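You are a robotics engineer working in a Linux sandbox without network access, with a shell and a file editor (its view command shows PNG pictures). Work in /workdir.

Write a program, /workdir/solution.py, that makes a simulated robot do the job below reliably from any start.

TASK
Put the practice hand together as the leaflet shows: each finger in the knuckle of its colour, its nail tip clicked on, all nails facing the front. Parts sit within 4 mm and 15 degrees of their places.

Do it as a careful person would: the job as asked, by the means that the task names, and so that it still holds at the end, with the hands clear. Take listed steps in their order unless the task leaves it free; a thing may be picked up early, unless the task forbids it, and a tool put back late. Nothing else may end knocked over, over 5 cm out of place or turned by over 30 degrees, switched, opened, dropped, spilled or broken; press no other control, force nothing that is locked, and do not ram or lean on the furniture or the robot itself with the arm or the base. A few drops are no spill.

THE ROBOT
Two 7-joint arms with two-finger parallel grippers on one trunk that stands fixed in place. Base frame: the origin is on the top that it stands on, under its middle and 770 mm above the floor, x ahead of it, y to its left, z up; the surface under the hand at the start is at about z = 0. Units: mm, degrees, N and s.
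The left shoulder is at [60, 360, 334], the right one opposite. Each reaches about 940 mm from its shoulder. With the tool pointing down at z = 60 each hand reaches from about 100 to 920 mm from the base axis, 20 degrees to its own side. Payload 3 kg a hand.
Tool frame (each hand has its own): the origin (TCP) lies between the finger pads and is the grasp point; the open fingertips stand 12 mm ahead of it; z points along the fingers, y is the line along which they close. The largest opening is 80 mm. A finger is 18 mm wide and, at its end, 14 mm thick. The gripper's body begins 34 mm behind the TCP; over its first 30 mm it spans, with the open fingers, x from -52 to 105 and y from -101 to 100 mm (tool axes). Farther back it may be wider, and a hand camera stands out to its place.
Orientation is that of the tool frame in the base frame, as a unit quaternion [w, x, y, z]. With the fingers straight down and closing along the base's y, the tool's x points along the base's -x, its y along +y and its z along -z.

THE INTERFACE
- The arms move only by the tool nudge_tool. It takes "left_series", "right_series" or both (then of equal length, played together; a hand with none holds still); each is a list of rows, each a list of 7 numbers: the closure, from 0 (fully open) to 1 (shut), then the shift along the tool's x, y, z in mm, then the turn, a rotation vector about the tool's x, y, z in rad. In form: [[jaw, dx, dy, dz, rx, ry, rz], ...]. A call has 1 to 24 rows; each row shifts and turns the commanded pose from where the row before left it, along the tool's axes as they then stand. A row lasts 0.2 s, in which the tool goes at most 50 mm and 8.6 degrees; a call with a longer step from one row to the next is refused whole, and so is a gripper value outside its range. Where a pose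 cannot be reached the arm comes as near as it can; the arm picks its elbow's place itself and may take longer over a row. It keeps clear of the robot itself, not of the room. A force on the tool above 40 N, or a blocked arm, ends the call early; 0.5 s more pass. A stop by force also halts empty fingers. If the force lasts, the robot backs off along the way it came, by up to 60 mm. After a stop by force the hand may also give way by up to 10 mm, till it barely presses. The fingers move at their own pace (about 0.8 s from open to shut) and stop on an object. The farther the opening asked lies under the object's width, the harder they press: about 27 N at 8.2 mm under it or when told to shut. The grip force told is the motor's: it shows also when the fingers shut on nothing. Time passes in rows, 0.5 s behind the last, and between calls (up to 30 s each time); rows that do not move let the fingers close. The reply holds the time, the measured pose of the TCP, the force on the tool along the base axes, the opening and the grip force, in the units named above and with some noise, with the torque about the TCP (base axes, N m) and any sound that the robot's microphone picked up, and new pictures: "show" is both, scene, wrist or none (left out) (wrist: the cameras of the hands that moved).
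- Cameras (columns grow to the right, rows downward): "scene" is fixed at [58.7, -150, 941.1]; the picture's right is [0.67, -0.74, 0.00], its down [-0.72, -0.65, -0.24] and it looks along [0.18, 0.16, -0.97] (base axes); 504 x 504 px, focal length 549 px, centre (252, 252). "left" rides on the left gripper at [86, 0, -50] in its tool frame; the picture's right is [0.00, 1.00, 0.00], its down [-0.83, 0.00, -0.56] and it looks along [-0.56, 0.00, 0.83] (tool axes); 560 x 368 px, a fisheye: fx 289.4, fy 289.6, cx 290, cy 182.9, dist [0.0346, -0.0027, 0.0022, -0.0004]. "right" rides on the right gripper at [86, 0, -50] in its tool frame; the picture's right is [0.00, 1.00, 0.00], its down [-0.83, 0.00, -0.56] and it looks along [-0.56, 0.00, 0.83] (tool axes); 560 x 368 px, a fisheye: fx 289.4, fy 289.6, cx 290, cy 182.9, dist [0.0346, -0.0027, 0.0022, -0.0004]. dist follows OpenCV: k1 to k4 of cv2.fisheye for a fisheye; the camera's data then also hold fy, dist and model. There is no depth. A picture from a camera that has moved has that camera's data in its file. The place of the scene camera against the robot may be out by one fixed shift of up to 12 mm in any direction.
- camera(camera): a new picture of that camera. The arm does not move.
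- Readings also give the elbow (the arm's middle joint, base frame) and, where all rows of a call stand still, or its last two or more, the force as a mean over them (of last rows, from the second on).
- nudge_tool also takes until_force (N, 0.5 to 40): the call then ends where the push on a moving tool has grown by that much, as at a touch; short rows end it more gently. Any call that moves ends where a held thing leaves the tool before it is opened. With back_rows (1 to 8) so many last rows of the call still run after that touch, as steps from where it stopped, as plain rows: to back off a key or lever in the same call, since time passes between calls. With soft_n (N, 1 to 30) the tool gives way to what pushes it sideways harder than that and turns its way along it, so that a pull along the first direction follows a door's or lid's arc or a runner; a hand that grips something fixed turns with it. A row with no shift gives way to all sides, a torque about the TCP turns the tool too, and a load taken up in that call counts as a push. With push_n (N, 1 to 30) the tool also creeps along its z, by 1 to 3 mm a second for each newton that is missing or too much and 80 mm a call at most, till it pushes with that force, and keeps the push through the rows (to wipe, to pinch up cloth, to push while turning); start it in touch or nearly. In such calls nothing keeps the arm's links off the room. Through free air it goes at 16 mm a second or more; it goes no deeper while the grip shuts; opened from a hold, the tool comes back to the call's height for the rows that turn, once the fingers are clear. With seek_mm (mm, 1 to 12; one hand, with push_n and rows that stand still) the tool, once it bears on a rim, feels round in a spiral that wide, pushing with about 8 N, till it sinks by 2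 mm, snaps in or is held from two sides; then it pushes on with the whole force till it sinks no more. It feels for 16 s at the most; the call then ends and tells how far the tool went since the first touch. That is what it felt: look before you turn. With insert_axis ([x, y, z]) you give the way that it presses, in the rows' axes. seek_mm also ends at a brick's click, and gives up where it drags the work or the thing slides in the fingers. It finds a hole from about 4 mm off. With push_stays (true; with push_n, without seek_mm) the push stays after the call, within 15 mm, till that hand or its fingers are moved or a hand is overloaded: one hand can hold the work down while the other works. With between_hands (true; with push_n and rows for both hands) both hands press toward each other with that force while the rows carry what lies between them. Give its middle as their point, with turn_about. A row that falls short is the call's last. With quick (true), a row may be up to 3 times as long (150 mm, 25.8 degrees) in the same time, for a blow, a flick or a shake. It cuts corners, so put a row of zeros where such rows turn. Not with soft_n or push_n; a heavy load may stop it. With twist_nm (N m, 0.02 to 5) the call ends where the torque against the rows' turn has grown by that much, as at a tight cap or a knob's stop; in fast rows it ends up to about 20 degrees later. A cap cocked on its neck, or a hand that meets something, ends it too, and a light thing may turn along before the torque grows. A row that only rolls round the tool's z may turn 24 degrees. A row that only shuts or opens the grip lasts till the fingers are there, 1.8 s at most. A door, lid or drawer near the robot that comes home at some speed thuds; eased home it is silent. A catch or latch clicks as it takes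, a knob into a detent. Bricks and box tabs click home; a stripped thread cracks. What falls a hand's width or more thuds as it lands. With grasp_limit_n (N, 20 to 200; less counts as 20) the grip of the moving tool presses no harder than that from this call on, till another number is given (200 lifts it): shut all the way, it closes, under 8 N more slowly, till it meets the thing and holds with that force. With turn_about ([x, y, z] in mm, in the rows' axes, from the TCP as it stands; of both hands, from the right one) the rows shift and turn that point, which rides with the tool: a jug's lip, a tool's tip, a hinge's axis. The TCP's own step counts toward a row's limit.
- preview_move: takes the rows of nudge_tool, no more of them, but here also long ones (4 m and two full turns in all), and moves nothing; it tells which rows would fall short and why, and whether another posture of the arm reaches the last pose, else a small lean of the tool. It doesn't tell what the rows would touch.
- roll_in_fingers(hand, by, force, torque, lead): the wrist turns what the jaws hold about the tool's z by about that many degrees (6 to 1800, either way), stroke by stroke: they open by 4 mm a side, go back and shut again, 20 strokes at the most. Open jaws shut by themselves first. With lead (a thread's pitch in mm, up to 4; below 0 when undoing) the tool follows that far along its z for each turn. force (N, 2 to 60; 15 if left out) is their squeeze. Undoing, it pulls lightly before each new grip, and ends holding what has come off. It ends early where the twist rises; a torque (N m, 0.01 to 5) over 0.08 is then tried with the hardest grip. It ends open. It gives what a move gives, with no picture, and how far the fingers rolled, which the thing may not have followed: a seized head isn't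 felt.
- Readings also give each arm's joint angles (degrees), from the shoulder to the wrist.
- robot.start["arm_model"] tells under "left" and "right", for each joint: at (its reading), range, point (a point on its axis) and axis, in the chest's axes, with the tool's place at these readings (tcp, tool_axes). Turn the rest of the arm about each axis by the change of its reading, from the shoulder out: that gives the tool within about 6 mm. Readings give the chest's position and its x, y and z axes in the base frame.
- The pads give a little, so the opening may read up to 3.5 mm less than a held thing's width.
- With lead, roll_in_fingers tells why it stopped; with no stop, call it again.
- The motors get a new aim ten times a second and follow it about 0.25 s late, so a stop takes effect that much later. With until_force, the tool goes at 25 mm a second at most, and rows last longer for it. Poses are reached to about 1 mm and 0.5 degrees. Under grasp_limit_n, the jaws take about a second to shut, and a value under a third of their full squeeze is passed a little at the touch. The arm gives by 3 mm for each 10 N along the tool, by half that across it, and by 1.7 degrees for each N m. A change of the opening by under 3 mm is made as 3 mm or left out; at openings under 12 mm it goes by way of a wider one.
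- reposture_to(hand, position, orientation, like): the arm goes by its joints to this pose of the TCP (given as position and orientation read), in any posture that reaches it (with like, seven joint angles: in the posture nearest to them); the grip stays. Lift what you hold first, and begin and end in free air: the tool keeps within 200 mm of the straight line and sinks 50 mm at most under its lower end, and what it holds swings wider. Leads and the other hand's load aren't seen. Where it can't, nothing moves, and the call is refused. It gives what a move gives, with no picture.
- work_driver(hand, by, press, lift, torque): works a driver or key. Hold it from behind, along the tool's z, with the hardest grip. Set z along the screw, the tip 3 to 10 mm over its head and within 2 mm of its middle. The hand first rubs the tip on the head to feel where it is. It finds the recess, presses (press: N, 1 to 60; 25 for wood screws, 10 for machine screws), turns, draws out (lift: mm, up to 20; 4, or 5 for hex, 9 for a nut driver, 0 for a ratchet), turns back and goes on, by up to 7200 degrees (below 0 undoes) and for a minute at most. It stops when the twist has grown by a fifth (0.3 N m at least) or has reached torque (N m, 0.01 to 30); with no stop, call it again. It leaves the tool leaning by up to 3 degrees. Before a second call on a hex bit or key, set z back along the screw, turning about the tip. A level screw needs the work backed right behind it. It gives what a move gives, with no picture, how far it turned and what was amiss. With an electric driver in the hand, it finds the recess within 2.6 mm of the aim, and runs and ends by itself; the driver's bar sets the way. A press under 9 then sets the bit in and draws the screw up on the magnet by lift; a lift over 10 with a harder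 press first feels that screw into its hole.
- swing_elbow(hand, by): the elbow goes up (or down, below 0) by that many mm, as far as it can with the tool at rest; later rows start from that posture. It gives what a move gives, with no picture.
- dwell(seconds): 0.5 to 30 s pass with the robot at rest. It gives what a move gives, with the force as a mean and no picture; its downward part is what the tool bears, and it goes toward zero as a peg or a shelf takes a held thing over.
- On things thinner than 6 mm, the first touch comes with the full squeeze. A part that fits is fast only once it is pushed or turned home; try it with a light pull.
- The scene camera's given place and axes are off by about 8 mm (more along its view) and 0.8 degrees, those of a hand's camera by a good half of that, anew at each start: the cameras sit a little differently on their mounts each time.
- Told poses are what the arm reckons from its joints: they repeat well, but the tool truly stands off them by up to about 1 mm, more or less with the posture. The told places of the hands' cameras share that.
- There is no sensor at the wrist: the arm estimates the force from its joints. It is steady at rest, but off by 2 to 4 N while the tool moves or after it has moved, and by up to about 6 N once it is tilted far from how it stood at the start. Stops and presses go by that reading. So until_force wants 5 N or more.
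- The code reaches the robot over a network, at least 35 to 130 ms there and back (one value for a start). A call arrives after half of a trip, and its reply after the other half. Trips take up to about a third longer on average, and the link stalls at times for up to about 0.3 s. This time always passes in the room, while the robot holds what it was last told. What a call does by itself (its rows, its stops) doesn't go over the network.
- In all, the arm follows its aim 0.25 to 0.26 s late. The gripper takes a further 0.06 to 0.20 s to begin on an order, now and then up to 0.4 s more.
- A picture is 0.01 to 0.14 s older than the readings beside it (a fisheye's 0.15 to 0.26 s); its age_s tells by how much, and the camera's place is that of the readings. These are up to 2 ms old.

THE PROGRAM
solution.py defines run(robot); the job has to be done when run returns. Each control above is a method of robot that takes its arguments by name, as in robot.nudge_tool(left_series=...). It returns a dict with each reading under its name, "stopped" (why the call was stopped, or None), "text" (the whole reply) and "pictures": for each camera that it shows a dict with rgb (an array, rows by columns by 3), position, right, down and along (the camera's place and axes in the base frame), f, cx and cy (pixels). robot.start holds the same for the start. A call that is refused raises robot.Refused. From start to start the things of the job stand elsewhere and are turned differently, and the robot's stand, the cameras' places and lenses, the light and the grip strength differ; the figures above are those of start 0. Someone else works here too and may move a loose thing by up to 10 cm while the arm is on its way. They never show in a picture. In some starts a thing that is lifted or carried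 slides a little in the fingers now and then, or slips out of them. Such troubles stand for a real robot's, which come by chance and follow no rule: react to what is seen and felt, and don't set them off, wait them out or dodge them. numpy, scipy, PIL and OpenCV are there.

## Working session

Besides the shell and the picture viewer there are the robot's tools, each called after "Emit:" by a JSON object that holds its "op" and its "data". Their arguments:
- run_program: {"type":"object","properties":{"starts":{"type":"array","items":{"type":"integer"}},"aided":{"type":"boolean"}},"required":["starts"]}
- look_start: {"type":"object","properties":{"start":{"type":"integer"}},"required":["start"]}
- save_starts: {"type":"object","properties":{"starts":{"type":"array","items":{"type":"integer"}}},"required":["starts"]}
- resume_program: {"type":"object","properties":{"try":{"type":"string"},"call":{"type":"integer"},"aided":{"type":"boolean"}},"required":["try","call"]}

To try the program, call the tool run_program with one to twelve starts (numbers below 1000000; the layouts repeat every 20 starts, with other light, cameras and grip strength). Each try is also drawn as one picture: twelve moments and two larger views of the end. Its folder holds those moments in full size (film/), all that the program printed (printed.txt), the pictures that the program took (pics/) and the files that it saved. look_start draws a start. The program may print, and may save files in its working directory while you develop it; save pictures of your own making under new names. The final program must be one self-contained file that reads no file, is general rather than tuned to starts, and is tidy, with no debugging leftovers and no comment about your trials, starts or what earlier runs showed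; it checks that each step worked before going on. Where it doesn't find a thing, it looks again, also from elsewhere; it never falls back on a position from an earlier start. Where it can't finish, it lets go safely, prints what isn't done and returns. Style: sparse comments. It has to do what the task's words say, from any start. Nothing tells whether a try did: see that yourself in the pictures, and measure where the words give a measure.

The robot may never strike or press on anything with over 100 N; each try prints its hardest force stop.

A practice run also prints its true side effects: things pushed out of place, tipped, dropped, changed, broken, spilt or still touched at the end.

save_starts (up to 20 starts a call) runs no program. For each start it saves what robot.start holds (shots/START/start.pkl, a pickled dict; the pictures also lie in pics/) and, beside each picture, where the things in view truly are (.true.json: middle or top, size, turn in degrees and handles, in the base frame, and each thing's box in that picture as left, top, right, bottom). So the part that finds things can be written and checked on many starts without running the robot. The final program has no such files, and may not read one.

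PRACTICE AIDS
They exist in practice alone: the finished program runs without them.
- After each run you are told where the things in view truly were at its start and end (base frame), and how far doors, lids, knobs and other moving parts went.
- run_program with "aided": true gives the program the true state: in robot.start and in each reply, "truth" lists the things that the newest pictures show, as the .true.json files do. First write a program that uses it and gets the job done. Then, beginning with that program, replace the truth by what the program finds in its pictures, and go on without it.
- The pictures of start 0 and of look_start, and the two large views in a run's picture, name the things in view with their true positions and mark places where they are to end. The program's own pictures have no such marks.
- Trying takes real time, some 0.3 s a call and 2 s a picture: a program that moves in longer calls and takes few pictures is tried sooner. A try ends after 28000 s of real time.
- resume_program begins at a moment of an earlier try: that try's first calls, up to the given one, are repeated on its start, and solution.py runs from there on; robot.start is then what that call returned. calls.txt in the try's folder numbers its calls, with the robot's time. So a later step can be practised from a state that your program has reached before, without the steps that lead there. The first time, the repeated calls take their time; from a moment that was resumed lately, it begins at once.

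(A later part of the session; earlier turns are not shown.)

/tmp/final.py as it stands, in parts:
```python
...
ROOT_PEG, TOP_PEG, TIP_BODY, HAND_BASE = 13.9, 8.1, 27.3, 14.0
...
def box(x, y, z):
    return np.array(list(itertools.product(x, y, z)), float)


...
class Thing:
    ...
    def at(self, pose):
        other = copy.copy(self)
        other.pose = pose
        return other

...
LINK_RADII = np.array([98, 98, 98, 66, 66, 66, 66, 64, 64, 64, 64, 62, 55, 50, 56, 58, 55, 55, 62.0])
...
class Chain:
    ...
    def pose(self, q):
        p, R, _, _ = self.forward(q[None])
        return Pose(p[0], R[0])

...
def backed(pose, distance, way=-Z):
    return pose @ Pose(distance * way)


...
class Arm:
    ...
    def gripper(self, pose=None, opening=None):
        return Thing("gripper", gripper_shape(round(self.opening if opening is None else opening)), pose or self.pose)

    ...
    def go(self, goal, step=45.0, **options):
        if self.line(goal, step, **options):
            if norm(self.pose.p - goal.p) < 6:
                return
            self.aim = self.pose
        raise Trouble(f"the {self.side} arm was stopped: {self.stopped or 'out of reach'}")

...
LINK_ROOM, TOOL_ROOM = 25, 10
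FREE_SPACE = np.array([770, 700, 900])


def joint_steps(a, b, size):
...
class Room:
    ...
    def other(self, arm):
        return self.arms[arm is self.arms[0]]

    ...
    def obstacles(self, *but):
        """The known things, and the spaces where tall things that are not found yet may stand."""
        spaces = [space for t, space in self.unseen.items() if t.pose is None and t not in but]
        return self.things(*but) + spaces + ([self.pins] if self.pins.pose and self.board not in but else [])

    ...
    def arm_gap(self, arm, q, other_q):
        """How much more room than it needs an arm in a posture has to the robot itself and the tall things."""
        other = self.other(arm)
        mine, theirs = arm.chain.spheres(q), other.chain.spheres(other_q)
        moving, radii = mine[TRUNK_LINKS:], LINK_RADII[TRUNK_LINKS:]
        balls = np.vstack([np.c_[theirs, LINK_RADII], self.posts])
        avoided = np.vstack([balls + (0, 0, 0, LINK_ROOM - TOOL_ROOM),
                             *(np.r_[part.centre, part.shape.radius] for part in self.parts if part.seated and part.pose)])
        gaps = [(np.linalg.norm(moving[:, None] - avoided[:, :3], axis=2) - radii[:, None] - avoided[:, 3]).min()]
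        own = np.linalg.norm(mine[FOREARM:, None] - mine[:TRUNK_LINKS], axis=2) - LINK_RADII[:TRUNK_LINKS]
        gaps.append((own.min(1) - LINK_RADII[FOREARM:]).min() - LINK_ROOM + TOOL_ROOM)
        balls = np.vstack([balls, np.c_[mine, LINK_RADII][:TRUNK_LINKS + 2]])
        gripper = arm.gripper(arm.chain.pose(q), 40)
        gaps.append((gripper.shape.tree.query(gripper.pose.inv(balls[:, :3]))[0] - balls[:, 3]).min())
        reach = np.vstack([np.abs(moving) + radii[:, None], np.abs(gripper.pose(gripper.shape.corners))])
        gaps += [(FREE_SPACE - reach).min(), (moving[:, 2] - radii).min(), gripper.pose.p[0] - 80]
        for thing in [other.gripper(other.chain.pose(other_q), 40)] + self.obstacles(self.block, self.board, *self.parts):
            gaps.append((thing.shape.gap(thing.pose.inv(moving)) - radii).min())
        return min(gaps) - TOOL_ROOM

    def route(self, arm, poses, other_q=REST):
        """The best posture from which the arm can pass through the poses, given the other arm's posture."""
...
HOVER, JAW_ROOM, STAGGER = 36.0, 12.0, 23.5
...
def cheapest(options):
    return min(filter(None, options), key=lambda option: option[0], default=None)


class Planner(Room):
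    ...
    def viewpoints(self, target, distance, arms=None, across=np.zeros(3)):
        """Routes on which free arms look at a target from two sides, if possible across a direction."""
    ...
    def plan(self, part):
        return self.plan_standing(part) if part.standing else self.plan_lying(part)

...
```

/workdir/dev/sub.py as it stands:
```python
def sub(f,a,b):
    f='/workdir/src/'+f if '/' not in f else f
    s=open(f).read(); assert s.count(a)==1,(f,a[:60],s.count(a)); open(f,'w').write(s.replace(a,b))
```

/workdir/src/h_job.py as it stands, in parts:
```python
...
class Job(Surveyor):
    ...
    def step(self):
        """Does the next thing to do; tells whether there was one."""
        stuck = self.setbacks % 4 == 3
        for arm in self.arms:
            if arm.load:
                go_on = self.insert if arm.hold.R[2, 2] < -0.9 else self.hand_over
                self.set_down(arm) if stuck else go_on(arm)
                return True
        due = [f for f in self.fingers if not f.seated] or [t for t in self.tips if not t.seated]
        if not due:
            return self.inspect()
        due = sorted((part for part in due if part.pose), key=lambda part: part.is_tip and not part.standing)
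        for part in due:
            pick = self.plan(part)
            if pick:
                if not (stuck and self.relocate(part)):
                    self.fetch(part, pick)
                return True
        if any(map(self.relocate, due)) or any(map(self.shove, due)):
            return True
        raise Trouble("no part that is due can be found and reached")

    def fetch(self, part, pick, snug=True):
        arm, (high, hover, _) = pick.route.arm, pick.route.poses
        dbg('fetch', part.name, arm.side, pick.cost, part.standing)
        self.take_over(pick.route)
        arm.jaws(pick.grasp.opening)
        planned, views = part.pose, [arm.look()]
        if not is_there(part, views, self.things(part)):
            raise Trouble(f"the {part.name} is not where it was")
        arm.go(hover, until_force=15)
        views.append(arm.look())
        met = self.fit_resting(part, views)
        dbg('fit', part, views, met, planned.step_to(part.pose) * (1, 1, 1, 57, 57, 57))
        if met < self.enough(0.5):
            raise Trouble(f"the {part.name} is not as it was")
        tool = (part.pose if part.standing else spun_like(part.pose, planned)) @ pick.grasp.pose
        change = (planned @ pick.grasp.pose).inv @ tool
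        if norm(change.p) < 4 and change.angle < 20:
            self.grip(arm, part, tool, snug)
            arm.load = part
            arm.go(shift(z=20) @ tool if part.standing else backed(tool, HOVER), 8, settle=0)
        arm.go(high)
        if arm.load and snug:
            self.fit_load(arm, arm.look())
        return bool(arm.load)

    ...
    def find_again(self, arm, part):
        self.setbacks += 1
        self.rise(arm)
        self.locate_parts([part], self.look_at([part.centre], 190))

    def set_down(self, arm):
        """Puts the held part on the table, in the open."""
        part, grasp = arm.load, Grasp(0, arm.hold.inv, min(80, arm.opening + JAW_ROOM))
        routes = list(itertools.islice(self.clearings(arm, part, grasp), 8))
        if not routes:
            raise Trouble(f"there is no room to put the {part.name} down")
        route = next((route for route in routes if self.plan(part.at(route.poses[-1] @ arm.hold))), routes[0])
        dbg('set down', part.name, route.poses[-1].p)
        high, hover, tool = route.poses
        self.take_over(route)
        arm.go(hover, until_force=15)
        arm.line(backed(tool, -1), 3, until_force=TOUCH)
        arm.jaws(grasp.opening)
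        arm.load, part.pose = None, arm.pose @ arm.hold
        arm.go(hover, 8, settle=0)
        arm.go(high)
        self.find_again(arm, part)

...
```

```bash
cd /workdir/dev; cat > /tmp/p.py <<'EOF'
from sub import sub
sub('h_job.py', '''    def set_down(self, arm):
        """Puts the held part on the table, in the open."""
        part, grasp''', '''    def set_down(self, arm):
        """Puts the held part where it can be taken up anew, and finds it there."""
        part = arm.load
        self.put_down(arm, lambda pose: self.plan(part.at(pose)))
        self.find_again(arm, part)

    def put_down(self, arm, is_handy=lambda pose: True):
        """Puts the held part on the table, in the open."""
        part, grasp''')
sub('h_job.py', "route = next((route for route in routes if self.plan(part.at(route.poses[-1] @ arm.hold))), routes[0])",
 "route = next((route for route in routes if is_handy(route.poses[-1] @ arm.hold)), routes[0])")
sub('h_job.py', """        arm.go(high)
        self.find_again(arm, part)
""", """        arm.go(high)
""")
sub('h_job.py', """                if arm.load:
                    self.set_down(arm)
        except""", """                if arm.load:
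                    self.put_down(arm)
        except""")
EOF
PYTHONPATH=. python3 /tmp/p.py; cat stress.py; for l in 291 579 1013 1055 1064 1406 1483 1530 1604; do sed -n ${l}p /tmp/final.py; done; grep -l "slipped" /workdir/runs/*/log.txt | wc -l
```

```text
from replay import *
def lay(p,x,y,z,rng):
    p.pose=shift(x,y,z+p.radius+0.5)@turn(Z,rng.uniform(0,360))@turn(Y,90)@turn(Z,rng.choice([0,60,90,120,180,240,270,300])+rng.uniform(-10,10))@shift(z=-p.length/2)
def free(j,p): return all(t.gap(p,3)>-0.3 for t in j.obstacles(p)) and all(norm(p.centre[:2]-a.chain.shoulder[:2])>125 for a in j.arms)
def layout(seed):
    rng=np.random.default_rng(seed)
    r=Run('034_start56'); j=r.job; r.shot(0)
    for a in j.arms: a.q=REST.copy(); a.pose=a.aim=a.chain.pose(REST); a.opening=32
    j.locate_pins(); j.board.pose=j.pins.pose
    U=rng.uniform
    while True:
        j.hand.pose=shift(U(228,340),U(-36,36))@turn(Z,U(-180,180))
        new=shift(U(275,330),U(218,242))@turn(Z,U(-105,-75))
        old=spun_like(j.block.pose,Pose(R=j.block.pose.R))
        if (new.inv@old).angle>90: old=old@turn(Z,180)
        for f in j.fingers: f.pose=new@old.inv@f.pose
        j.block.pose=new
        j.board.pose=j.pins.pose=shift(U(236,297),U(-258,-210))@turn(Z,U(-108,-64))
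        if min(j.hand.gap(j.block),j.hand.gap(j.board))>15: break
    c=j.leaflet.centre; yaw=np.degrees(np.arctan2(j.leaflet.pose.R[1,0],j.leaflet.pose.R[0,0]))
    while True:
        j.leaflet.pose=shift(U(527,650),U(-172,-40))@turn(Z,U(-108,-72))@shift(*-j.leaflet.shape.centre[:2])
        if min(j.leaflet.gap(b) for b in j.bases)>25: break
    order={'ring':0,'index':1,'little':2,'thumb':3,'middle':4}; yaws={'thumb':-15,'index':10,'middle':22,'ring':-8,'little':14}
    for t in j.tips: t.pose=j.board.pose@shift(*PINS[order[t.digit.name]])@turn(Z,yaws[t.digit.name])
    for t in rng.permutation(j.tips)[:rng.integers(0,4)]:
        foot=t.pose.p
        while True:
            lay(t,foot[0]+U(-28,28),foot[1]+U(-28,28),12,rng)
            if free(j,t) and j.board.shape.gap(j.board.pose.inv([t.centre*(1,1,0)+(0,0,6)]))[0]<-5: break
    th=j.fingers[4]; mode=rng.integers(3)
    while mode:
        a=U(0,360); d=U(85,165); x,y=j.block.pose.p[:2]+d*np.array([np.cos(np.radians(a)),np.sin(np.radians(a))])
        if mode==1: lay(th,x,y,0,rng)
        else: th.pose=shift(x,y,ROOT_PEG+0.3)@turn(Z,U(0,360))
        if free(j,th) and min(b.gap(th) for b in j.bases)>10: break
    p=j.parts[rng.integers(10)]; dropped=None
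    if rng.random()<0.7:
        dropped=p
        while True:
            x,y=U(150,480),U(-380,380); z=max([0]+[b.shape.pieces[0].corners[:,2].max() for b in j.bases if b.shape.pieces[0].gap(b.pose.inv([(x,y,6)]))[0]<0])
            lay(p,x,y,z,rng)
            if free(j,p): break
        if seed>=100 and z==0 and rng.random()<0.5:
            b=min(j.bases,key=lambda b:b.shape.pieces[0].gap(b.pose.inv([p.centre*(1,1,0)+(0,0,6)]))[0]); old=p.pose
            for _ in range(200):
                k=rng.integers(4); half=b.shape.pieces[0].corners.max(0)[:2][[k%2,1-k%2]]
                p.pose=b.pose@turn(Z,90*k)@shift(half[0]+p.radius+U(0.5,3),U(-1,1)*half[1],p.radius+0.5)@turn(Z,rng.choice([90,270]))@turn(Y,90)@turn(Z,rng.choice([0,60,90,120,180,240,270,300]))@shift(z=-p.length/2)
                if free(j,p): dropped=p.at(p.pose); dropped.name+=' at edge of '+b.name; break
            else: p.pose=old
    return j,dropped
def reach(j,route,load=None,hold=None):
    arm=route.arm; arm.load,arm.hold=load,hold
    try: j.joint_path(arm,route.q); ok=True
    except Trouble: ok=False
    arm.load=None
    return ok
def simulate(seed):
    j,dropped=layout(seed); notes=[]; t0=time.time(); moved=0
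    while True:
        due=[f for f in j.fingers if not f.seated] or [t for t in j.tips if not t.seated]
        if not due: break
        due=sorted(due,key=lambda p:p.is_tip and not p.standing)
        for p in due:
            pick=j.plan(p)
            if pick:
                if not reach(j,pick.route): notes.append('noway pick '+p.name)
                arm,g=pick.route.arm,pick.grasp
                if not p.standing:
                    h=j.plan_handover(arm,p,g.pose.inv); arm,g=h.taking.arm,h.grasp
                pl=j.place_route(arm,p,g)
                if not reach(j,pl,p,g.pose.inv): notes.append('noway place '+p.name)
                p.seated=True; j.follow_hand(); break
        else:
            for p in due:
                done=False
                for pick in j.picks(p,moving_grasps(p))[:4]:
                    routes=list(itertools.islice(j.clearings(pick.route.arm,p,pick.grasp),8))
                    if routes:
                        hold=pick.grasp.pose.inv
                        rt=next((x for x in routes if j.plan(p.at(x.poses[-1]@hold))),None)
                        notes.append('move %s%s%s'%(p.name,'' if p.standing else ' (lying)','' if rt else ' NOPLAN'))
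                        p.pose=(rt or routes[0]).poses[-1]@hold; done=True; moved+=1; break
                if done: break
            for p in [] if done else due:
                rt=not p.standing and j.plan_shove(p)
                if rt:
                    d=rt.poses[3].p-rt.poses[2].p; p.pose=shift(*(d-4*unit(d)))@p.pose; p.pose=shift(z=-j.clearance(p))@p.pose
                    notes.append('shove %s %.0f z%.0f'%(p.name,norm(d)-4,rt.poses[2].p[2])); done=True; moved+=1; break
            if not done or moved>6:
                notes.append('STUCK '+', '.join('%s %s %s'%(p.name,p.centre.round(),p.pose.R[:,2].round(1)) for p in due)); break
    print(seed,'yaw %.0f'%np.degrees(np.arctan2(j.hand.pose.R[1,0],j.hand.pose.R[0,0])),j.hand.pose.p[:2].round(),dropped and dropped.name,'%.0fs'%(time.time()-t0),notes,flush=True)
if __name__=='__main__':
    for s in (map(int,sys.argv[1].split(',')) if len(sys.argv)==2 else range(int(sys.argv[1]),int(sys.argv[2]))): simulate(s)
    foot = np.vstack([box((-74.7, 74.7), (-54.7, 54.7), (1.2, 12.8)), box((-73.5, 73.5), (-53.5, 53.5), (0, HAND_BASE))])
    """The spin of a finger's keyed pegs that fits best, as a pose. With doubt, a change needs that much more evidence."""
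        self.posts = np.array([(5, 0, 50, 70), (40, 0, 120, 35)] + [(12 - 0.18 * z, 0, z, 25) for z in range(130, 900, 30)])
                             *(np.r_[part.centre, part.shape.radius] for part in self.parts if part.seated and part.pose)])
        for thing in [other.gripper(other.chain.pose(other_q), 40)] + self.obstacles(self.block, self.board, *self.parts):
                    route = cheapest(self.route(down.arm, [*down.poses, end, backed(end, HOVER)]) for down in downs if down)
            routes += self.viewpoints(self.block.pose((0, 0, 45)), 200) + self.viewpoints(self.board.pose((0, 0, 25)), 200)
        """Finds the parts that are not seen in their seats: from near by, and all over the table if some are missing."""
PECKS = [(0, 0, 0), (0, 0, 0), (0, 0, 9), (0, 0, -9), (1, 0, 0), (-1, 0, 0), (0, 1, 0), (0, -1, 0), (0, 0, 18), (0, 0, -18)]
11
```

```bash
cd /workdir/dev; cat > /tmp/p.py <<'EOF'
from sub import sub
sub('b_shapes.py', """    foot = np.vstack([box((-74.7, 74.7), (-54.7, 54.7), (1.2, 12.8)), box((-73.5, 73.5), (-53.5, 53.5), (0, HAND_BASE))])
""", """    foot = np.vstack([box((-74.7, 74.7), (-54.7, 54.7), (1.2, 12.8)),
                      box((-73.5, 73.5), (-53.5, 53.5), (0, HAND_BASE))])
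""")
sub('c_vision.py', '''"""The spin of a finger's keyed pegs that fits best, as a pose. With doubt, a change needs that much more evidence."""''',
 '''"""The pose whose spin fits a finger's keyed pegs best. With doubt, a change needs that much more evidence."""''')
sub('e_room.py', """        self.posts = np.array([(5, 0, 50, 70), (40, 0, 120, 35)] + [(12 - 0.18 * z, 0, z, 25) for z in range(130, 900, 30)])
""", "")
sub('e_room.py', """FREE_SPACE = np.array([770, 700, 900])
""", """FREE_SPACE = np.array([770, 700, 900])
MAST = np.array([(5, 0, 50, 70), (40, 0, 120, 35)] + [(12 - 0.18 * z, 0, z, 25) for z in range(130, 900, 30)])
""")
sub('e_room.py', "np.c_[theirs, LINK_RADII], self.posts]", "np.c_[theirs, LINK_RADII], MAST]")
sub('e_room.py', """        avoided = np.vstack([balls + (0, 0, 0, LINK_ROOM - TOOL_ROOM),
                             *(np.r_[part.centre, part.shape.radius] for part in self.parts if part.seated and part.pose)])
""", """        seated = [np.r_[part.centre, part.shape.radius] for part in self.parts if part.seated and part.pose]
        avoided = np.vstack([balls + (0, 0, 0, LINK_ROOM - TOOL_ROOM), *seated])
""")
sub('e_room.py', """        for thing in [other.gripper(other.chain.pose(other_q), 40)] + self.obstacles(self.block, self.board, *self.parts):
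""", """        tall = self.obstacles(self.block, self.board, *self.parts)
        for thing in [other.gripper(other.chain.pose(other_q), 40), *tall]:
""")
sub('f_plan.py', """                    route = cheapest(self.route(down.arm, [*down.poses, end, backed(end, HOVER)]) for down in downs if down)
""", """                    route = cheapest(self.route(down.arm, [*down.poses, end, backed(end, HOVER)])
                                     for down in downs if down)
""")
sub('g_survey.py', """            routes += self.viewpoints(self.block.pose((0, 0, 45)), 200) + self.viewpoints(self.board.pose((0, 0, 25)), 200)
""", """            routes += self.viewpoints(self.block.pose((0, 0, 45)), 200)
            routes += self.viewpoints(self.board.pose((0, 0, 25)), 200)
""")
sub('g_survey.py', '''"""Finds the parts that are not seen in their seats: from near by, and all over the table if some are missing."""''',
 '''"""Finds the parts that are not seen in their seats: from near by, and all over the table if need be."""''')
sub('h_job.py', """PECKS = [(0, 0, 0), (0, 0, 0), (0, 0, 9), (0, 0, -9), (1, 0, 0), (-1, 0, 0), (0, 1, 0), (0, -1, 0), (0, 0, 18), (0, 0, -18)]
""", """PECKS = [(0, 0, 0), (0, 0, 0), (0, 0, 9), (0, 0, -9), (1, 0, 0), (-1, 0, 0), (0, 1, 0), (0, -1, 0),
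         (0, 0, 18), (0, 0, -18)]
""")
EOF
PYTHONPATH=. python3 /tmp/p.py; python3 final.py /tmp/final.py; grep -n "posts" *.py | head; cd /workdir; sh dev/build.sh dev/dbg.py; cd dev; (OMP_NUM_THREADS=1 nohup python3 stress.py 200 260 > /tmp/stress_a.txt 2>&1 &) ; (OMP_NUM_THREADS=1 nohup python3 stress.py 20 80 > /tmp/stress_b.txt 2>&1 &); sleep 45; cat /tmp/stress_a.txt /tmp/stress_b.txt
```

```text
1915 lines
sol_034.py:990:        self.posts = np.array([(5, 0, 50, 70), (40, 0, 120, 35)] + [(12 - 0.18 * z, 0, z, 25) for z in range(130, 900, 30)])
sol_034.py:1017:        balls = np.vstack([np.c_[theirs, LINK_RADII], self.posts])
sol_045.py:1019:        self.posts = np.array([(5, 0, 50, 70), (40, 0, 120, 35)] + [(12 - 0.18 * z, 0, z, 25) for z in range(130, 900, 30)])
sol_045.py:1059:        balls = np.vstack([np.c_[theirs, LINK_RADII], self.posts])
t65.py:5:    balls=np.vstack([np.c_[theirs,LINK_RADII],j.posts])
20 yaw -136 [259.  -3.] None 21s ['move middle nail tip']
```

Emit:
{"op": "run_program", "data": {"starts": [124,125,126,127,128,129,130,131,132,133,134,135]}}

```text
start 124: the program ran to its end; ended at 1156 s after 686 calls; force stops 0; side effects: none; picture: runs/046_start124/film.png
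truly, at the start (base frame, mm): practice hand middle [335.0, 29.0, 66.0], turned -117.0 degrees; practice thumb middle [392.0, 302.0, 10.0], turned -83.0 degrees; practice index finger middle [317.0, 182.0, 40.0], turned -103.0 degrees; practice middle finger middle [243.0, 256.0, 45.0], turned -75.0 degrees; practice ring finger middle [311.0, 236.0, 42.0], turned -58.0 degrees; practice little finger middle [250.0, 200.0, 34.0], turned -93.0 degrees; red nail tip middle [228.0, -239.0, 31.0], turned -91.0 degrees; yellow nail tip middle [298.0, -250.0, 31.0], turned -66.0 degrees; green nail tip middle [253.0, -283.0, 21.0], turned -106.0 degrees; blue nail tip middle [284.0, -197.0, 31.0], turned -84.0 degrees; purple nail tip middle [311.0, -304.0, 31.0], turned -62.0 degrees; practice hand leaflet middle [616.0, -79.0, 133.0], turned -100.0 degrees; nail tip board middle [269.0, -257.0, 9.0], turned -76.0 degrees
truly, at the end (base frame, mm): practice hand middle [335.0, 29.0, 66.0], turned -117.0 degrees; practice thumb middle [367.0, 91.0, 98.0], turned -121.0 degrees; practice middle finger middle [340.0, 39.0, 156.0], turned -118.0 degrees; practice ring finger middle [328.0, 15.0, 150.0], turned -118.0 degrees; practice little finger middle [344.0, 141.0, 8.0], turned 81.0 degrees; red nail tip middle [228.0, -239.0, 31.0], turned -91.0 degrees; yellow nail tip middle [298.0, -250.0, 31.0], turned -66.0 degrees; green nail tip middle [253.0, -283.0, 21.0], turned -106.0 degrees; blue nail tip middle [284.0, -197.0, 31.0], turned -84.0 degrees; purple nail tip middle [311.0, -304.0, 31.0], turned -62.0 degrees; finger block middle [281.0, 233.0, 10.0], turned -83.0 degrees; practice hand leaflet middle [616.0, -79.0, 133.0], turned -100.0 degrees; nail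 tip board middle [269.0, -257.0, 9.0], turned -76.0 degrees
the little finger slipped out
the left arm cannot move so: it found no way there; nothing moved
no part that is due can be found and reached
no part that is due can be found and reached
no part that is due can be found and reached
no part that is due can be found and reached
too many troubles

start 125: the program ran to its end; ended at 1521 s after 830 calls; force stops 0; side effects: none; picture: runs/046_start125/film.png
truly, at the start (base frame, mm): practice hand middle [315.0, -30.0, 66.0], turned 22.0 degrees; practice thumb middle [239.0, 356.0, 10.0], turned 6.0 degrees; practice index finger middle [340.0, 175.0, 40.0], turned -102.0 degrees; practice middle finger middle [263.0, 248.0, 45.0], turned -74.0 degrees; practice ring finger middle [332.0, 229.0, 42.0], turned -57.0 degrees; practice little finger middle [272.0, 192.0, 34.0], turned -92.0 degrees; red nail tip middle [230.0, -245.0, 31.0], turned -81.0 degrees; yellow nail tip middle [301.0, -244.0, 31.0], turned -56.0 degrees; green nail tip middle [252.0, -276.0, 21.0], turned -129.0 degrees; blue nail tip middle [279.0, -194.0, 31.0], turned -74.0 degrees; purple nail tip middle [308.0, -294.0, 20.0], turned 151.0 degrees; practice hand leaflet middle [602.0, -42.0, 133.0], turned -72.0 degrees; hair roller middle [350.0, -754.0, 133.0], turned -180.0 degrees; hair roller middle [300.0, -754.0, 133.0], turned -180.0 degrees
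truly, at the end (base frame, mm): practice hand middle [314.0, -30.0, 66.0], turned 22.0 degrees; practice thumb middle [249.0, -57.0, 98.0], turned 22.0 degrees; practice index finger middle [279.0, -45.0, 147.0], turned 22.0 degrees; practice middle finger middle [304.0, -35.0, 156.0], turned 22.0 degrees; practice ring finger middle [329.0, -25.0, 150.0], turned 23.0 degrees; practice little finger middle [353.0, -15.0, 133.0], turned 23.0 degrees; red nail tip middle [231.0, -64.0, 125.0], turned 19.0 degrees; yellow nail tip middle [274.0, -47.0, 192.0], turned 21.0 degrees; green nail tip middle [304.0, -35.0, 206.0], turned 24.0 degrees; blue nail tip middle [333.0, -23.0, 197.0], turned 23.0 degrees; purple nail tip middle [363.0, -11.0, 170.0], turned 20.0 degrees
the place of the little finger is not where it was
the place of the little finger is not where it was
the little finger is not seen in its place
the right arm was stopped: out of reach
the practice hand is complete

start 126: the program ran to its end; ended at 1308 s after 782 calls; force stops 0; side effects: none; picture: runs/046_start126/film.png
truly, at the start (base frame, mm): practice hand middle [260.0, -4.0, 66.0], turned -175.0 degrees; practice thumb middle [379.0, 227.0, 10.0], turned -89.0 degrees; practice index finger middle [305.0, 180.0, 40.0], turned -111.0 degrees; practice middle finger middle [242.0, 264.0, 45.0], turned -83.0 degrees; practice ring finger middle [306.0, 235.0, 42.0], turned -66.0 degrees; practice little finger middle [241.0, 208.0, 34.0], turned -101.0 degrees; red nail tip middle [255.0, -217.0, 31.0], turned -105.0 degrees; yellow nail tip middle [320.0, -246.0, 31.0], turned -80.0 degrees; green nail tip middle [240.0, -265.0, 21.0], turned -31.0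 degrees; blue nail tip middle [320.0, -191.0, 31.0], turned -98.0 degrees; purple nail tip middle [303.0, -296.0, 20.0], turned 19.0 degrees; practice hand leaflet middle [601.0, -86.0, 133.0], turned -108.0 degrees; nail tip board middle [290.0, -246.0, 9.0], turned -90.0 degrees; finger block middle [276.0, 235.0, 10.0], turned -91.0 degrees
truly, at the end (base frame, mm): practice hand middle [260.0, -4.0, 66.0], turned -175.0 degrees; practice thumb middle [330.0, 2.0, 98.0], turned -175.0 degrees; practice index finger middle [298.0, -1.0, 147.0], turned -175.0 degrees; practice middle finger middle [271.0, -3.0, 156.0], turned -176.0 degrees; practice ring finger middle [244.0, -6.0, 150.0], turned -175.0 degrees; practice little finger middle [219.0, -8.0, 133.0], turned -175.0 degrees; red nail tip middle [350.0, 4.0, 125.0], turned -174.0 degrees; yellow nail tip middle [304.0, 0.0, 192.0], turned -174.0 degrees; green nail tip middle [271.0, -3.0, 206.0], turned -173.0 degrees; blue nail tip middle [240.0, -6.0, 197.0], turned -177.0 degrees; purple nail tip middle [209.0, -9.0, 170.0], turned -176.0 degrees
the ring nail tip slipped out
the little nail tip slipped out
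the practice hand is complete

start 127: the program ran to its end; ended at 752 s after 496 calls; force stops 0; side effects: none; picture: runs/046_start127/film.png
truly, at the start (base frame, mm): practice hand middle [230.0, -21.0, 66.0], turned -105.0 degrees; practice index finger middle [301.0, 177.0, 40.0], turned -117.0 degrees; practice middle finger middle [247.0, 268.0, 45.0], turned -89.0 degrees; practice ring finger middle [308.0, 232.0, 42.0], turned -72.0 degrees; red nail tip middle [201.0, -216.0, 31.0], turned -100.0 degrees; yellow nail tip middle [271.0, -222.0, 20.0], turned -126.0 degrees; green nail tip middle [193.0, -254.0, 21.0], turned -102.0 degrees; blue nail tip middle [263.0, -184.0, 31.0], turned -93.0 degrees; purple nail tip middle [272.0, -294.0, 31.0], turned -71.0 degrees; practice hand leaflet middle [527.0, -162.0, 133.0], turned -79.0 degrees; nail tip board middle [238.0, -242.0, 9.0], turned -85.0 degrees
truly, at the end (base frame, mm): practice hand middle [230.0, -21.0, 66.0], turned -105.0 degrees; practice thumb middle [248.0, 47.0, 98.0], turned -105.0 degrees; practice index finger middle [240.0, 16.0, 147.0], turned -106.0 degrees; practice middle finger middle [233.0, -11.0, 156.0], turned -107.0 degrees; practice ring finger middle [226.0, -36.0, 150.0], turned -106.0 degrees; practice little finger middle [218.0, -63.0, 133.0], turned -105.0 degrees; red nail tip middle [253.0, 66.0, 125.0], turned -105.0 degrees; yellow nail tip middle [241.0, 22.0, 191.0], turned -107.0 degrees; green nail tip middle [232.0, -11.0, 206.0], turned -108.0 degrees; blue nail tip middle [224.0, -40.0, 197.0], turned -104.0 degrees; purple nail tip middle [215.0, -74.0, 170.0], turned -104.0 degrees
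the practice hand is complete

start 128: the program ran to its end; ended at 1408 s after 795 calls; force stops 0; side effects: none; picture: runs/046_start128/film.png
truly, at the start (base frame, mm): practice hand middle [271.0, -33.0, 66.0], turned -93.0 degrees; practice thumb middle [212.0, 362.0, 10.0], turned 180.0 degrees; practice index finger middle [341.0, 171.0, 40.0], turned -105.0 degrees; practice middle finger middle [269.0, 249.0, 45.0], turned -77.0 degrees; practice ring finger middle [337.0, 226.0, 42.0], turned -60.0 degrees; practice little finger middle [274.0, 193.0, 34.0], turned -95.0 degrees; red nail tip middle [228.0, -207.0, 21.0], turned -153.0 degrees; yellow nail tip middle [301.0, -235.0, 31.0], turned -86.0 degrees; green nail tip middle [234.0, -257.0, 31.0], turned -74.0 degrees; blue nail tip middle [301.0, -196.0, 20.0], turned 20.0 degrees; purple nail tip middle [282.0, -280.0, 20.0], turned -28.0 degrees; practice hand leaflet middle [621.0, -55.0, 133.0], turned -89.0 degrees; nail tip board middle [272.0, -232.0, 9.0], turned -96.0 degrees; finger block middle [307.0, 224.0, 10.0], turned -85.0 degrees
truly, at the end (base frame, mm): practice hand middle [271.0, -33.0, 66.0], turned -93.0 degrees; practice thumb middle [275.0, 37.0, 98.0], turned -93.0 degrees; practice index finger middle [273.0, 5.0, 147.0], turned -92.0 degrees; practice middle finger middle [272.0, -22.0, 156.0], turned -93.0 degrees; practice ring finger middle [271.0, -49.0, 150.0], turned -93.0 degrees; practice little finger middle [269.0, -76.0, 133.0], turned -93.0 degrees; red nail tip middle [276.0, 57.0, 125.0], turned -91.0 degrees; yellow nail tip middle [273.0, 11.0, 192.0], turned -92.0 degrees; green nail tip middle [272.0, -22.0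, 206.0], turned -93.0 degrees; blue nail tip middle [270.0, -53.0, 197.0], turned -94.0 degrees; purple nail tip middle [268.0, -88.0, 170.0], turned -90.0 degrees
the thumb finger is not as it was
the thumb finger slipped out
the practice hand is complete

start 129: the program ran to its end; ended at 714 s after 469 calls; force stops 0; side effects: none; picture: runs/046_start129/film.png
truly, at the start (base frame, mm): practice hand middle [298.0, -32.0, 66.0], turned -77.0 degrees; practice thumb middle [300.0, 321.0, 24.0], turned -90.0 degrees; practice index finger middle [344.0, 165.0, 40.0], turned -114.0 degrees; practice middle finger middle [284.0, 251.0, 45.0], turned -86.0 degrees; practice ring finger middle [347.0, 219.0, 42.0], turned -69.0 degrees; practice little finger middle [280.0, 196.0, 34.0], turned -104.0 degrees; red nail tip middle [235.0, -196.0, 21.0], turned 98.0 degrees; yellow nail tip middle [313.0, -248.0, 31.0], turned -86.0 degrees; green nail tip middle [246.0, -269.0, 31.0], turned -74.0 degrees; blue nail tip middle [319.0, -193.0, 31.0], turned -104.0 degrees; purple nail tip middle [308.0, -302.0, 31.0], turned -82.0 degrees; practice hand leaflet middle [643.0, -113.0, 133.0], turned -103.0 degrees; finger block middle [317.0, 221.0, 10.0], turned -94.0 degrees; hair roller middle [350.0, -754.0, 133.0], turned 180.0 degrees; nail tip board middle [284.0, -245.0, 9.0], turned -96.0 degrees; hair roller middle [300.0, -754.0, 133.0], turned 180.0 degrees
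truly, at the end (base frame, mm): practice hand middle [298.0, -32.0, 66.0], turned -77.0 degrees; practice thumb middle [282.0, 36.0, 98.0], turned -78.0 degrees; practice index finger middle [290.0, 6.0, 147.0], turned -78.0 degrees; practice middle finger middle [296.0, -22.0, 156.0], turned -77.0 degrees; practice ring finger middle [301.0, -48.0, 150.0], turned -77.0 degrees; practice little finger middle [307.0, -74.0, 133.0], turned -77.0 degrees; red nail tip middle [277.0, 56.0, 125.0], turned -77.0 degrees; yellow nail tip middle [288.0, 11.0, 191.0], turned -77.0 degrees; green nail tip middle [295.0, -22.0, 206.0], turned -78.0 degrees; blue nail tip middle [302.0, -52.0, 197.0], turned -77.0 degrees; purple nail tip middle [309.0, -86.0, 170.0], turned -78.0 degrees
the practice hand is complete

start 130: the program ran to its end; ended at 766 s after 481 calls; force stops 0; side effects: none; picture: runs/046_start130/film.png
truly, at the start (base frame, mm): practice hand middle [321.0, 0.0, 66.0], turned -36.0 degrees; practice thumb middle [370.0, 234.0, 24.0], turned -131.0 degrees; practice index finger middle [282.0, 186.0, 40.0], turned -120.0 degrees; practice middle finger middle [232.0, 279.0, 45.0], turned -92.0 degrees; practice ring finger middle [291.0, 240.0, 42.0], turned -75.0 degrees; practice little finger middle [222.0, 224.0, 34.0], turned -110.0 degrees; red nail tip middle [245.0, -201.0, 31.0], turned -112.0 degrees; yellow nail tip middle [307.0, -236.0, 31.0], turned -87.0 degrees; green nail tip middle [239.0, -257.0, 31.0], turned -75.0 degrees; blue nail tip middle [293.0, -182.0, 20.0], turned -31.0 degrees; purple nail tip middle [300.0, -291.0, 31.0], turned -83.0 degrees; practice hand leaflet middle [637.0, -162.0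, 133.0], turned -79.0 degrees; nail tip board middle [277.0, -233.0, 9.0], turned -97.0 degrees; finger block middle [261.0, 245.0, 10.0], turned -100.0 degrees
truly, at the end (base frame, mm): practice hand middle [321.0, 2.0, 66.0], turned -36.0 degrees; practice thumb middle [264.0, 43.0, 98.0], turned -36.0 degrees; practice index finger middle [289.0, 24.0, 147.0], turned -36.0 degrees; practice middle finger middle [312.0, 8.0, 156.0], turned -33.0 degrees; practice ring finger middle [334.0, -8.0, 150.0], turned -36.0 degrees; practice little finger middle [355.0, -24.0, 133.0], turned -36.0 degrees; red nail tip middle [247.0, 55.0, 125.0], turned -37.0 degrees; yellow nail tip middle [285.0, 27.0, 192.0], turned -35.0 degrees; green nail tip middle [312.0, 8.0, 206.0], turned -35.0 degrees; blue nail tip middle [337.0, -10.0, 197.0], turned -38.0 degrees; purple nail tip middle [364.0, -31.0, 170.0], turned -34.0 degrees
the practice hand is complete

start 131: the program ran to its end; ended at 811 s after 530 calls; force stops 0; side effects: none; picture: runs/046_start131/film.png
truly, at the start (base frame, mm): practice hand middle [282.0, 3.0, 66.0], turned -135.0 degrees; practice thumb middle [367.0, 146.0, 24.0], turned -51.0 degrees; practice index finger middle [299.0, 186.0, 40.0], turned -109.0 degrees; practice middle finger middle [232.0, 267.0, 45.0], turned -81.0 degrees; practice ring finger middle [297.0, 241.0, 42.0], turned -64.0 degrees; practice little finger middle [233.0, 211.0, 34.0], turned -99.0 degrees; red nail tip middle [232.0, -188.0, 21.0], turned -17.0 degrees; yellow nail tip middle [310.0, -214.0, 31.0], turned -85.0 degrees; green nail tip middle [243.0, -237.0, 31.0], turned -73.0 degrees; blue nail tip middle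 [315.0, -160.0, 31.0], turned -103.0 degrees; purple nail tip middle [306.0, -269.0, 31.0], turned -81.0 degrees; practice hand leaflet middle [576.0, -169.0, 133.0], turned -101.0 degrees; nail tip board middle [281.0, -212.0, 9.0], turned -95.0 degrees
truly, at the end (base frame, mm): practice hand middle [282.0, 3.0, 66.0], turned -135.0 degrees; practice thumb middle [331.0, 53.0, 98.0], turned -135.0 degrees; practice index finger middle [309.0, 30.0, 147.0], turned -135.0 degrees; practice middle finger middle [290.0, 11.0, 156.0], turned -136.0 degrees; practice ring finger middle [271.0, -8.0, 150.0], turned -134.0 degrees; practice little finger middle [252.0, -28.0, 133.0], turned -134.0 degrees; red nail tip middle [345.0, 67.0, 125.0], turned -131.0 degrees; yellow nail tip middle [314.0, 36.0, 192.0], turned -133.0 degrees; green nail tip middle [289.0, 11.0, 206.0], turned -134.0 degrees; blue nail tip middle [268.0, -11.0, 197.0], turned -136.0 degrees; purple nail tip middle [243.0, -35.0, 170.0], turned -134.0 degrees
the right arm was stopped: out of reach
the practice hand is complete

start 132: the program ran to its end; ended at 705 s after 480 calls; force stops 0; side effects: none; picture: runs/046_start132/film.png
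truly, at the start (base frame, mm): practice hand middle [244.0, 12.0, 66.0], turned -161.0 degrees; practice thumb middle [313.0, 376.0, 10.0], turned -5.0 degrees; practice index finger middle [325.0, 171.0, 40.0], turned -110.0 degrees; practice middle finger middle [260.0, 254.0, 45.0], turned -82.0 degrees; practice ring finger middle [325.0, 226.0, 42.0], turned -65.0 degrees; practice little finger middle [260.0, 198.0, 34.0], turned -100.0 degrees; red nail tip middle [249.0, -212.0, 31.0], turned -107.0 degrees; yellow nail tip middle [313.0, -242.0, 31.0], turned -82.0 degrees; green nail tip middle [236.0, -252.0, 21.0], turned 6.0 degrees; blue nail tip middle [315.0, -187.0, 31.0], turned -100.0 degrees; purple nail tip middle [312.0, -297.0, 31.0], turned -78.0 degrees; practice hand leaflet middle [570.0, -172.0, 133.0], turned -82.0 degrees; nail tip board middle [284.0, -241.0, 9.0], turned -92.0 degrees
truly, at the end (base frame, mm): practice hand middle [244.0, 12.0, 66.0], turned -161.0 degrees; practice thumb middle [311.0, 35.0, 98.0], turned -160.0 degrees; practice index finger middle [281.0, 25.0, 147.0], turned -162.0 degrees; practice middle finger middle [254.0, 16.0, 156.0], turned -161.0 degrees; practice ring finger middle [229.0, 7.0, 150.0], turned -161.0 degrees; practice little finger middle [204.0, -2.0, 133.0], turned -161.0 degrees; red nail tip middle [329.0, 42.0, 125.0], turned -160.0 degrees; yellow nail tip middle [286.0, 27.0, 192.0], turned -159.0 degrees; green nail tip middle [254.0, 16.0, 206.0], turned -158.0 degrees; blue nail tip middle [225.0, 6.0, 197.0], turned -161.0 degrees; purple nail tip middle [192.0, -5.0, 170.0], turned -162.0 degrees
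the practice hand is complete

start 133: the program ran to its end; ended at 690 s after 452 calls; force stops 0; side effects: none; picture: runs/046_start133/film.png
truly, at the start (base frame, mm): practice hand middle [285.0, -7.0, 66.0], turned -132.0 degrees; practice thumb middle [369.0, 236.0, 24.0], turned 37.0 degrees; practice index finger middle [279.0, 187.0, 40.0], turned -122.0 degrees; practice middle finger middle [232.0, 281.0, 45.0], turned -94.0 degrees; practice ring finger middle [290.0, 241.0, 42.0], turned -77.0 degrees; practice little finger middle [220.0, 226.0, 34.0], turned -112.0 degrees; red nail tip middle [244.0, -206.0, 31.0], turned -99.0 degrees; yellow nail tip middle [311.0, -227.0, 31.0], turned -74.0 degrees; green nail tip middle [249.0, -262.0, 31.0], turned -62.0 degrees; blue nail tip middle [306.0, -173.0, 31.0], turned -92.0 degrees; purple nail tip middle [317.0, -282.0, 31.0], turned -70.0 degrees; practice hand leaflet middle [603.0, -128.0, 133.0], turned -98.0 degrees; nail tip board middle [282.0, -230.0, 9.0], turned -84.0 degrees; finger block middle [260.0, 247.0, 10.0], turned -102.0 degrees
truly, at the end (base frame, mm): practice hand middle [285.0, -7.0, 66.0], turned -132.0 degrees; practice thumb middle [332.0, 45.0, 98.0], turned -134.0 degrees; practice index finger middle [311.0, 22.0, 147.0], turned -132.0 degrees; practice middle finger middle [292.0, 1.0, 156.0], turned -131.0 degrees; practice ring finger middle [274.0, -20.0, 150.0], turned -132.0 degrees; practice little finger middle [256.0, -39.0, 133.0], turned -131.0 degrees; red nail tip middle [345.0, 59.0, 125.0], turned -133.0 degrees; yellow nail tip middle [314.0, 26.0, 191.0], turned -130.0 degrees; green nail tip middle [292.0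, 1.0, 206.0], turned -132.0 degrees; blue nail tip middle [271.0, -22.0, 197.0], turned -131.0 degrees; purple nail tip middle [248.0, -48.0, 170.0], turned -132.0 degrees
the practice hand is complete

start 134: the program ran to its end; ended at 731 s after 497 calls; force stops 0; side effects: none; picture: runs/046_start134/film.png
truly, at the start (base frame, mm): practice hand middle [271.0, -7.0, 66.0], turned -37.0 degrees; practice thumb middle [354.0, 296.0, 29.0], turned -73.0 degrees; practice index finger middle [362.0, 186.0, 40.0], turned -105.0 degrees; practice middle finger middle [291.0, 264.0, 45.0], turned -77.0 degrees; practice ring finger middle [358.0, 241.0, 42.0], turned -60.0 degrees; practice little finger middle [295.0, 208.0, 34.0], turned -95.0 degrees; red nail tip middle [221.0, -181.0, 21.0], turned -49.0 degrees; yellow nail tip middle [305.0, -216.0, 31.0], turned -85.0 degrees; green nail tip middle [238.0, -238.0, 31.0], turned -73.0 degrees; blue nail tip middle [310.0, -161.0, 31.0], turned -103.0 degrees; purple nail tip middle [283.0, -263.0, 20.0], turned -49.0 degrees; practice hand leaflet middle [639.0, -92.0, 133.0], turned -79.0 degrees; nail tip board middle [276.0, -213.0, 9.0], turned -95.0 degrees; finger block middle [328.0, 239.0, 10.0], turned -85.0 degrees
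truly, at the end (base frame, mm): practice hand middle [271.0, -7.0, 66.0], turned -37.0 degrees; practice thumb middle [214.0, 35.0, 98.0], turned -37.0 degrees; practice index finger middle [240.0, 16.0, 147.0], turned -35.0 degrees; practice middle finger middle [262.0, 0.0, 156.0], turned -36.0 degrees; practice ring finger middle [284.0, -16.0, 150.0], turned -37.0 degrees; practice little finger middle [304.0, -32.0, 133.0], turned -37.0 degrees; red nail tip middle [198.0, 46.0, 125.0], turned -36.0 degrees; yellow nail tip middle [235.0, 19.0, 192.0], turned -34.0 degrees; green nail tip middle [262.0, -1.0, 206.0], turned -34.0 degrees; blue nail tip middle [287.0, -19.0, 197.0], turned -37.0 degrees; purple nail tip middle [311.0, -38.0, 170.0], turned -39.0 degrees
the practice hand is complete

start 135: the program ran to its end; ended at 856 s after 551 calls; force stops 0; side effects: none; picture: runs/046_start135/film.png
truly, at the start (base frame, mm): practice hand middle [266.0, -24.0, 66.0], turned -101.0 degrees; practice thumb middle [319.0, 289.0, 29.0], turned -84.0 degrees; practice index finger middle [309.0, 179.0, 40.0], turned -116.0 degrees; practice middle finger middle [252.0, 268.0, 45.0], turned -88.0 degrees; practice ring finger middle [314.0, 234.0, 42.0], turned -71.0 degrees; practice little finger middle [247.0, 213.0, 34.0], turned -106.0 degrees; red nail tip middle [241.0, -198.0, 21.0], turned -123.0 degrees; yellow nail tip middle [314.0, -240.0, 31.0], turned -73.0 degrees; green nail tip middle [253.0, -276.0, 31.0], turned -61.0 degrees; blue nail tip middle [288.0, -122.0, 8.0], turned 90.0 degrees; purple nail tip middle [338.0, -302.0, 20.0], turned 41.0 degrees; practice hand leaflet middle [620.0, -84.0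, 133.0], turned -103.0 degrees; finger block middle [284.0, 237.0, 10.0], turned -96.0 degrees; nail tip board middle [285.0, -244.0, 9.0], turned -83.0 degrees
truly, at the end (base frame, mm): practice hand middle [266.0, -24.0, 66.0], turned -101.0 degrees; practice thumb middle [280.0, 45.0, 98.0], turned -103.0 degrees; practice index finger middle [274.0, 14.0, 147.0], turned -102.0 degrees; practice middle finger middle [268.0, -13.0, 156.0], turned -103.0 degrees; practice ring finger middle [263.0, -40.0, 150.0], turned -101.0 degrees; practice little finger middle [257.0, -66.0, 133.0], turned -101.0 degrees; red nail tip middle [283.0, 64.0, 125.0], turned -101.0 degrees; yellow nail tip middle [274.0, 19.0, 192.0], turned -103.0 degrees; green nail tip middle [268.0, -13.0, 206.0], turned -103.0 degrees; blue nail tip middle [262.0, -44.0, 197.0], turned -103.0 degrees; purple nail tip middle [254.0, -78.0, 170.0], turned -98.0 degrees
the practice hand is complete
```

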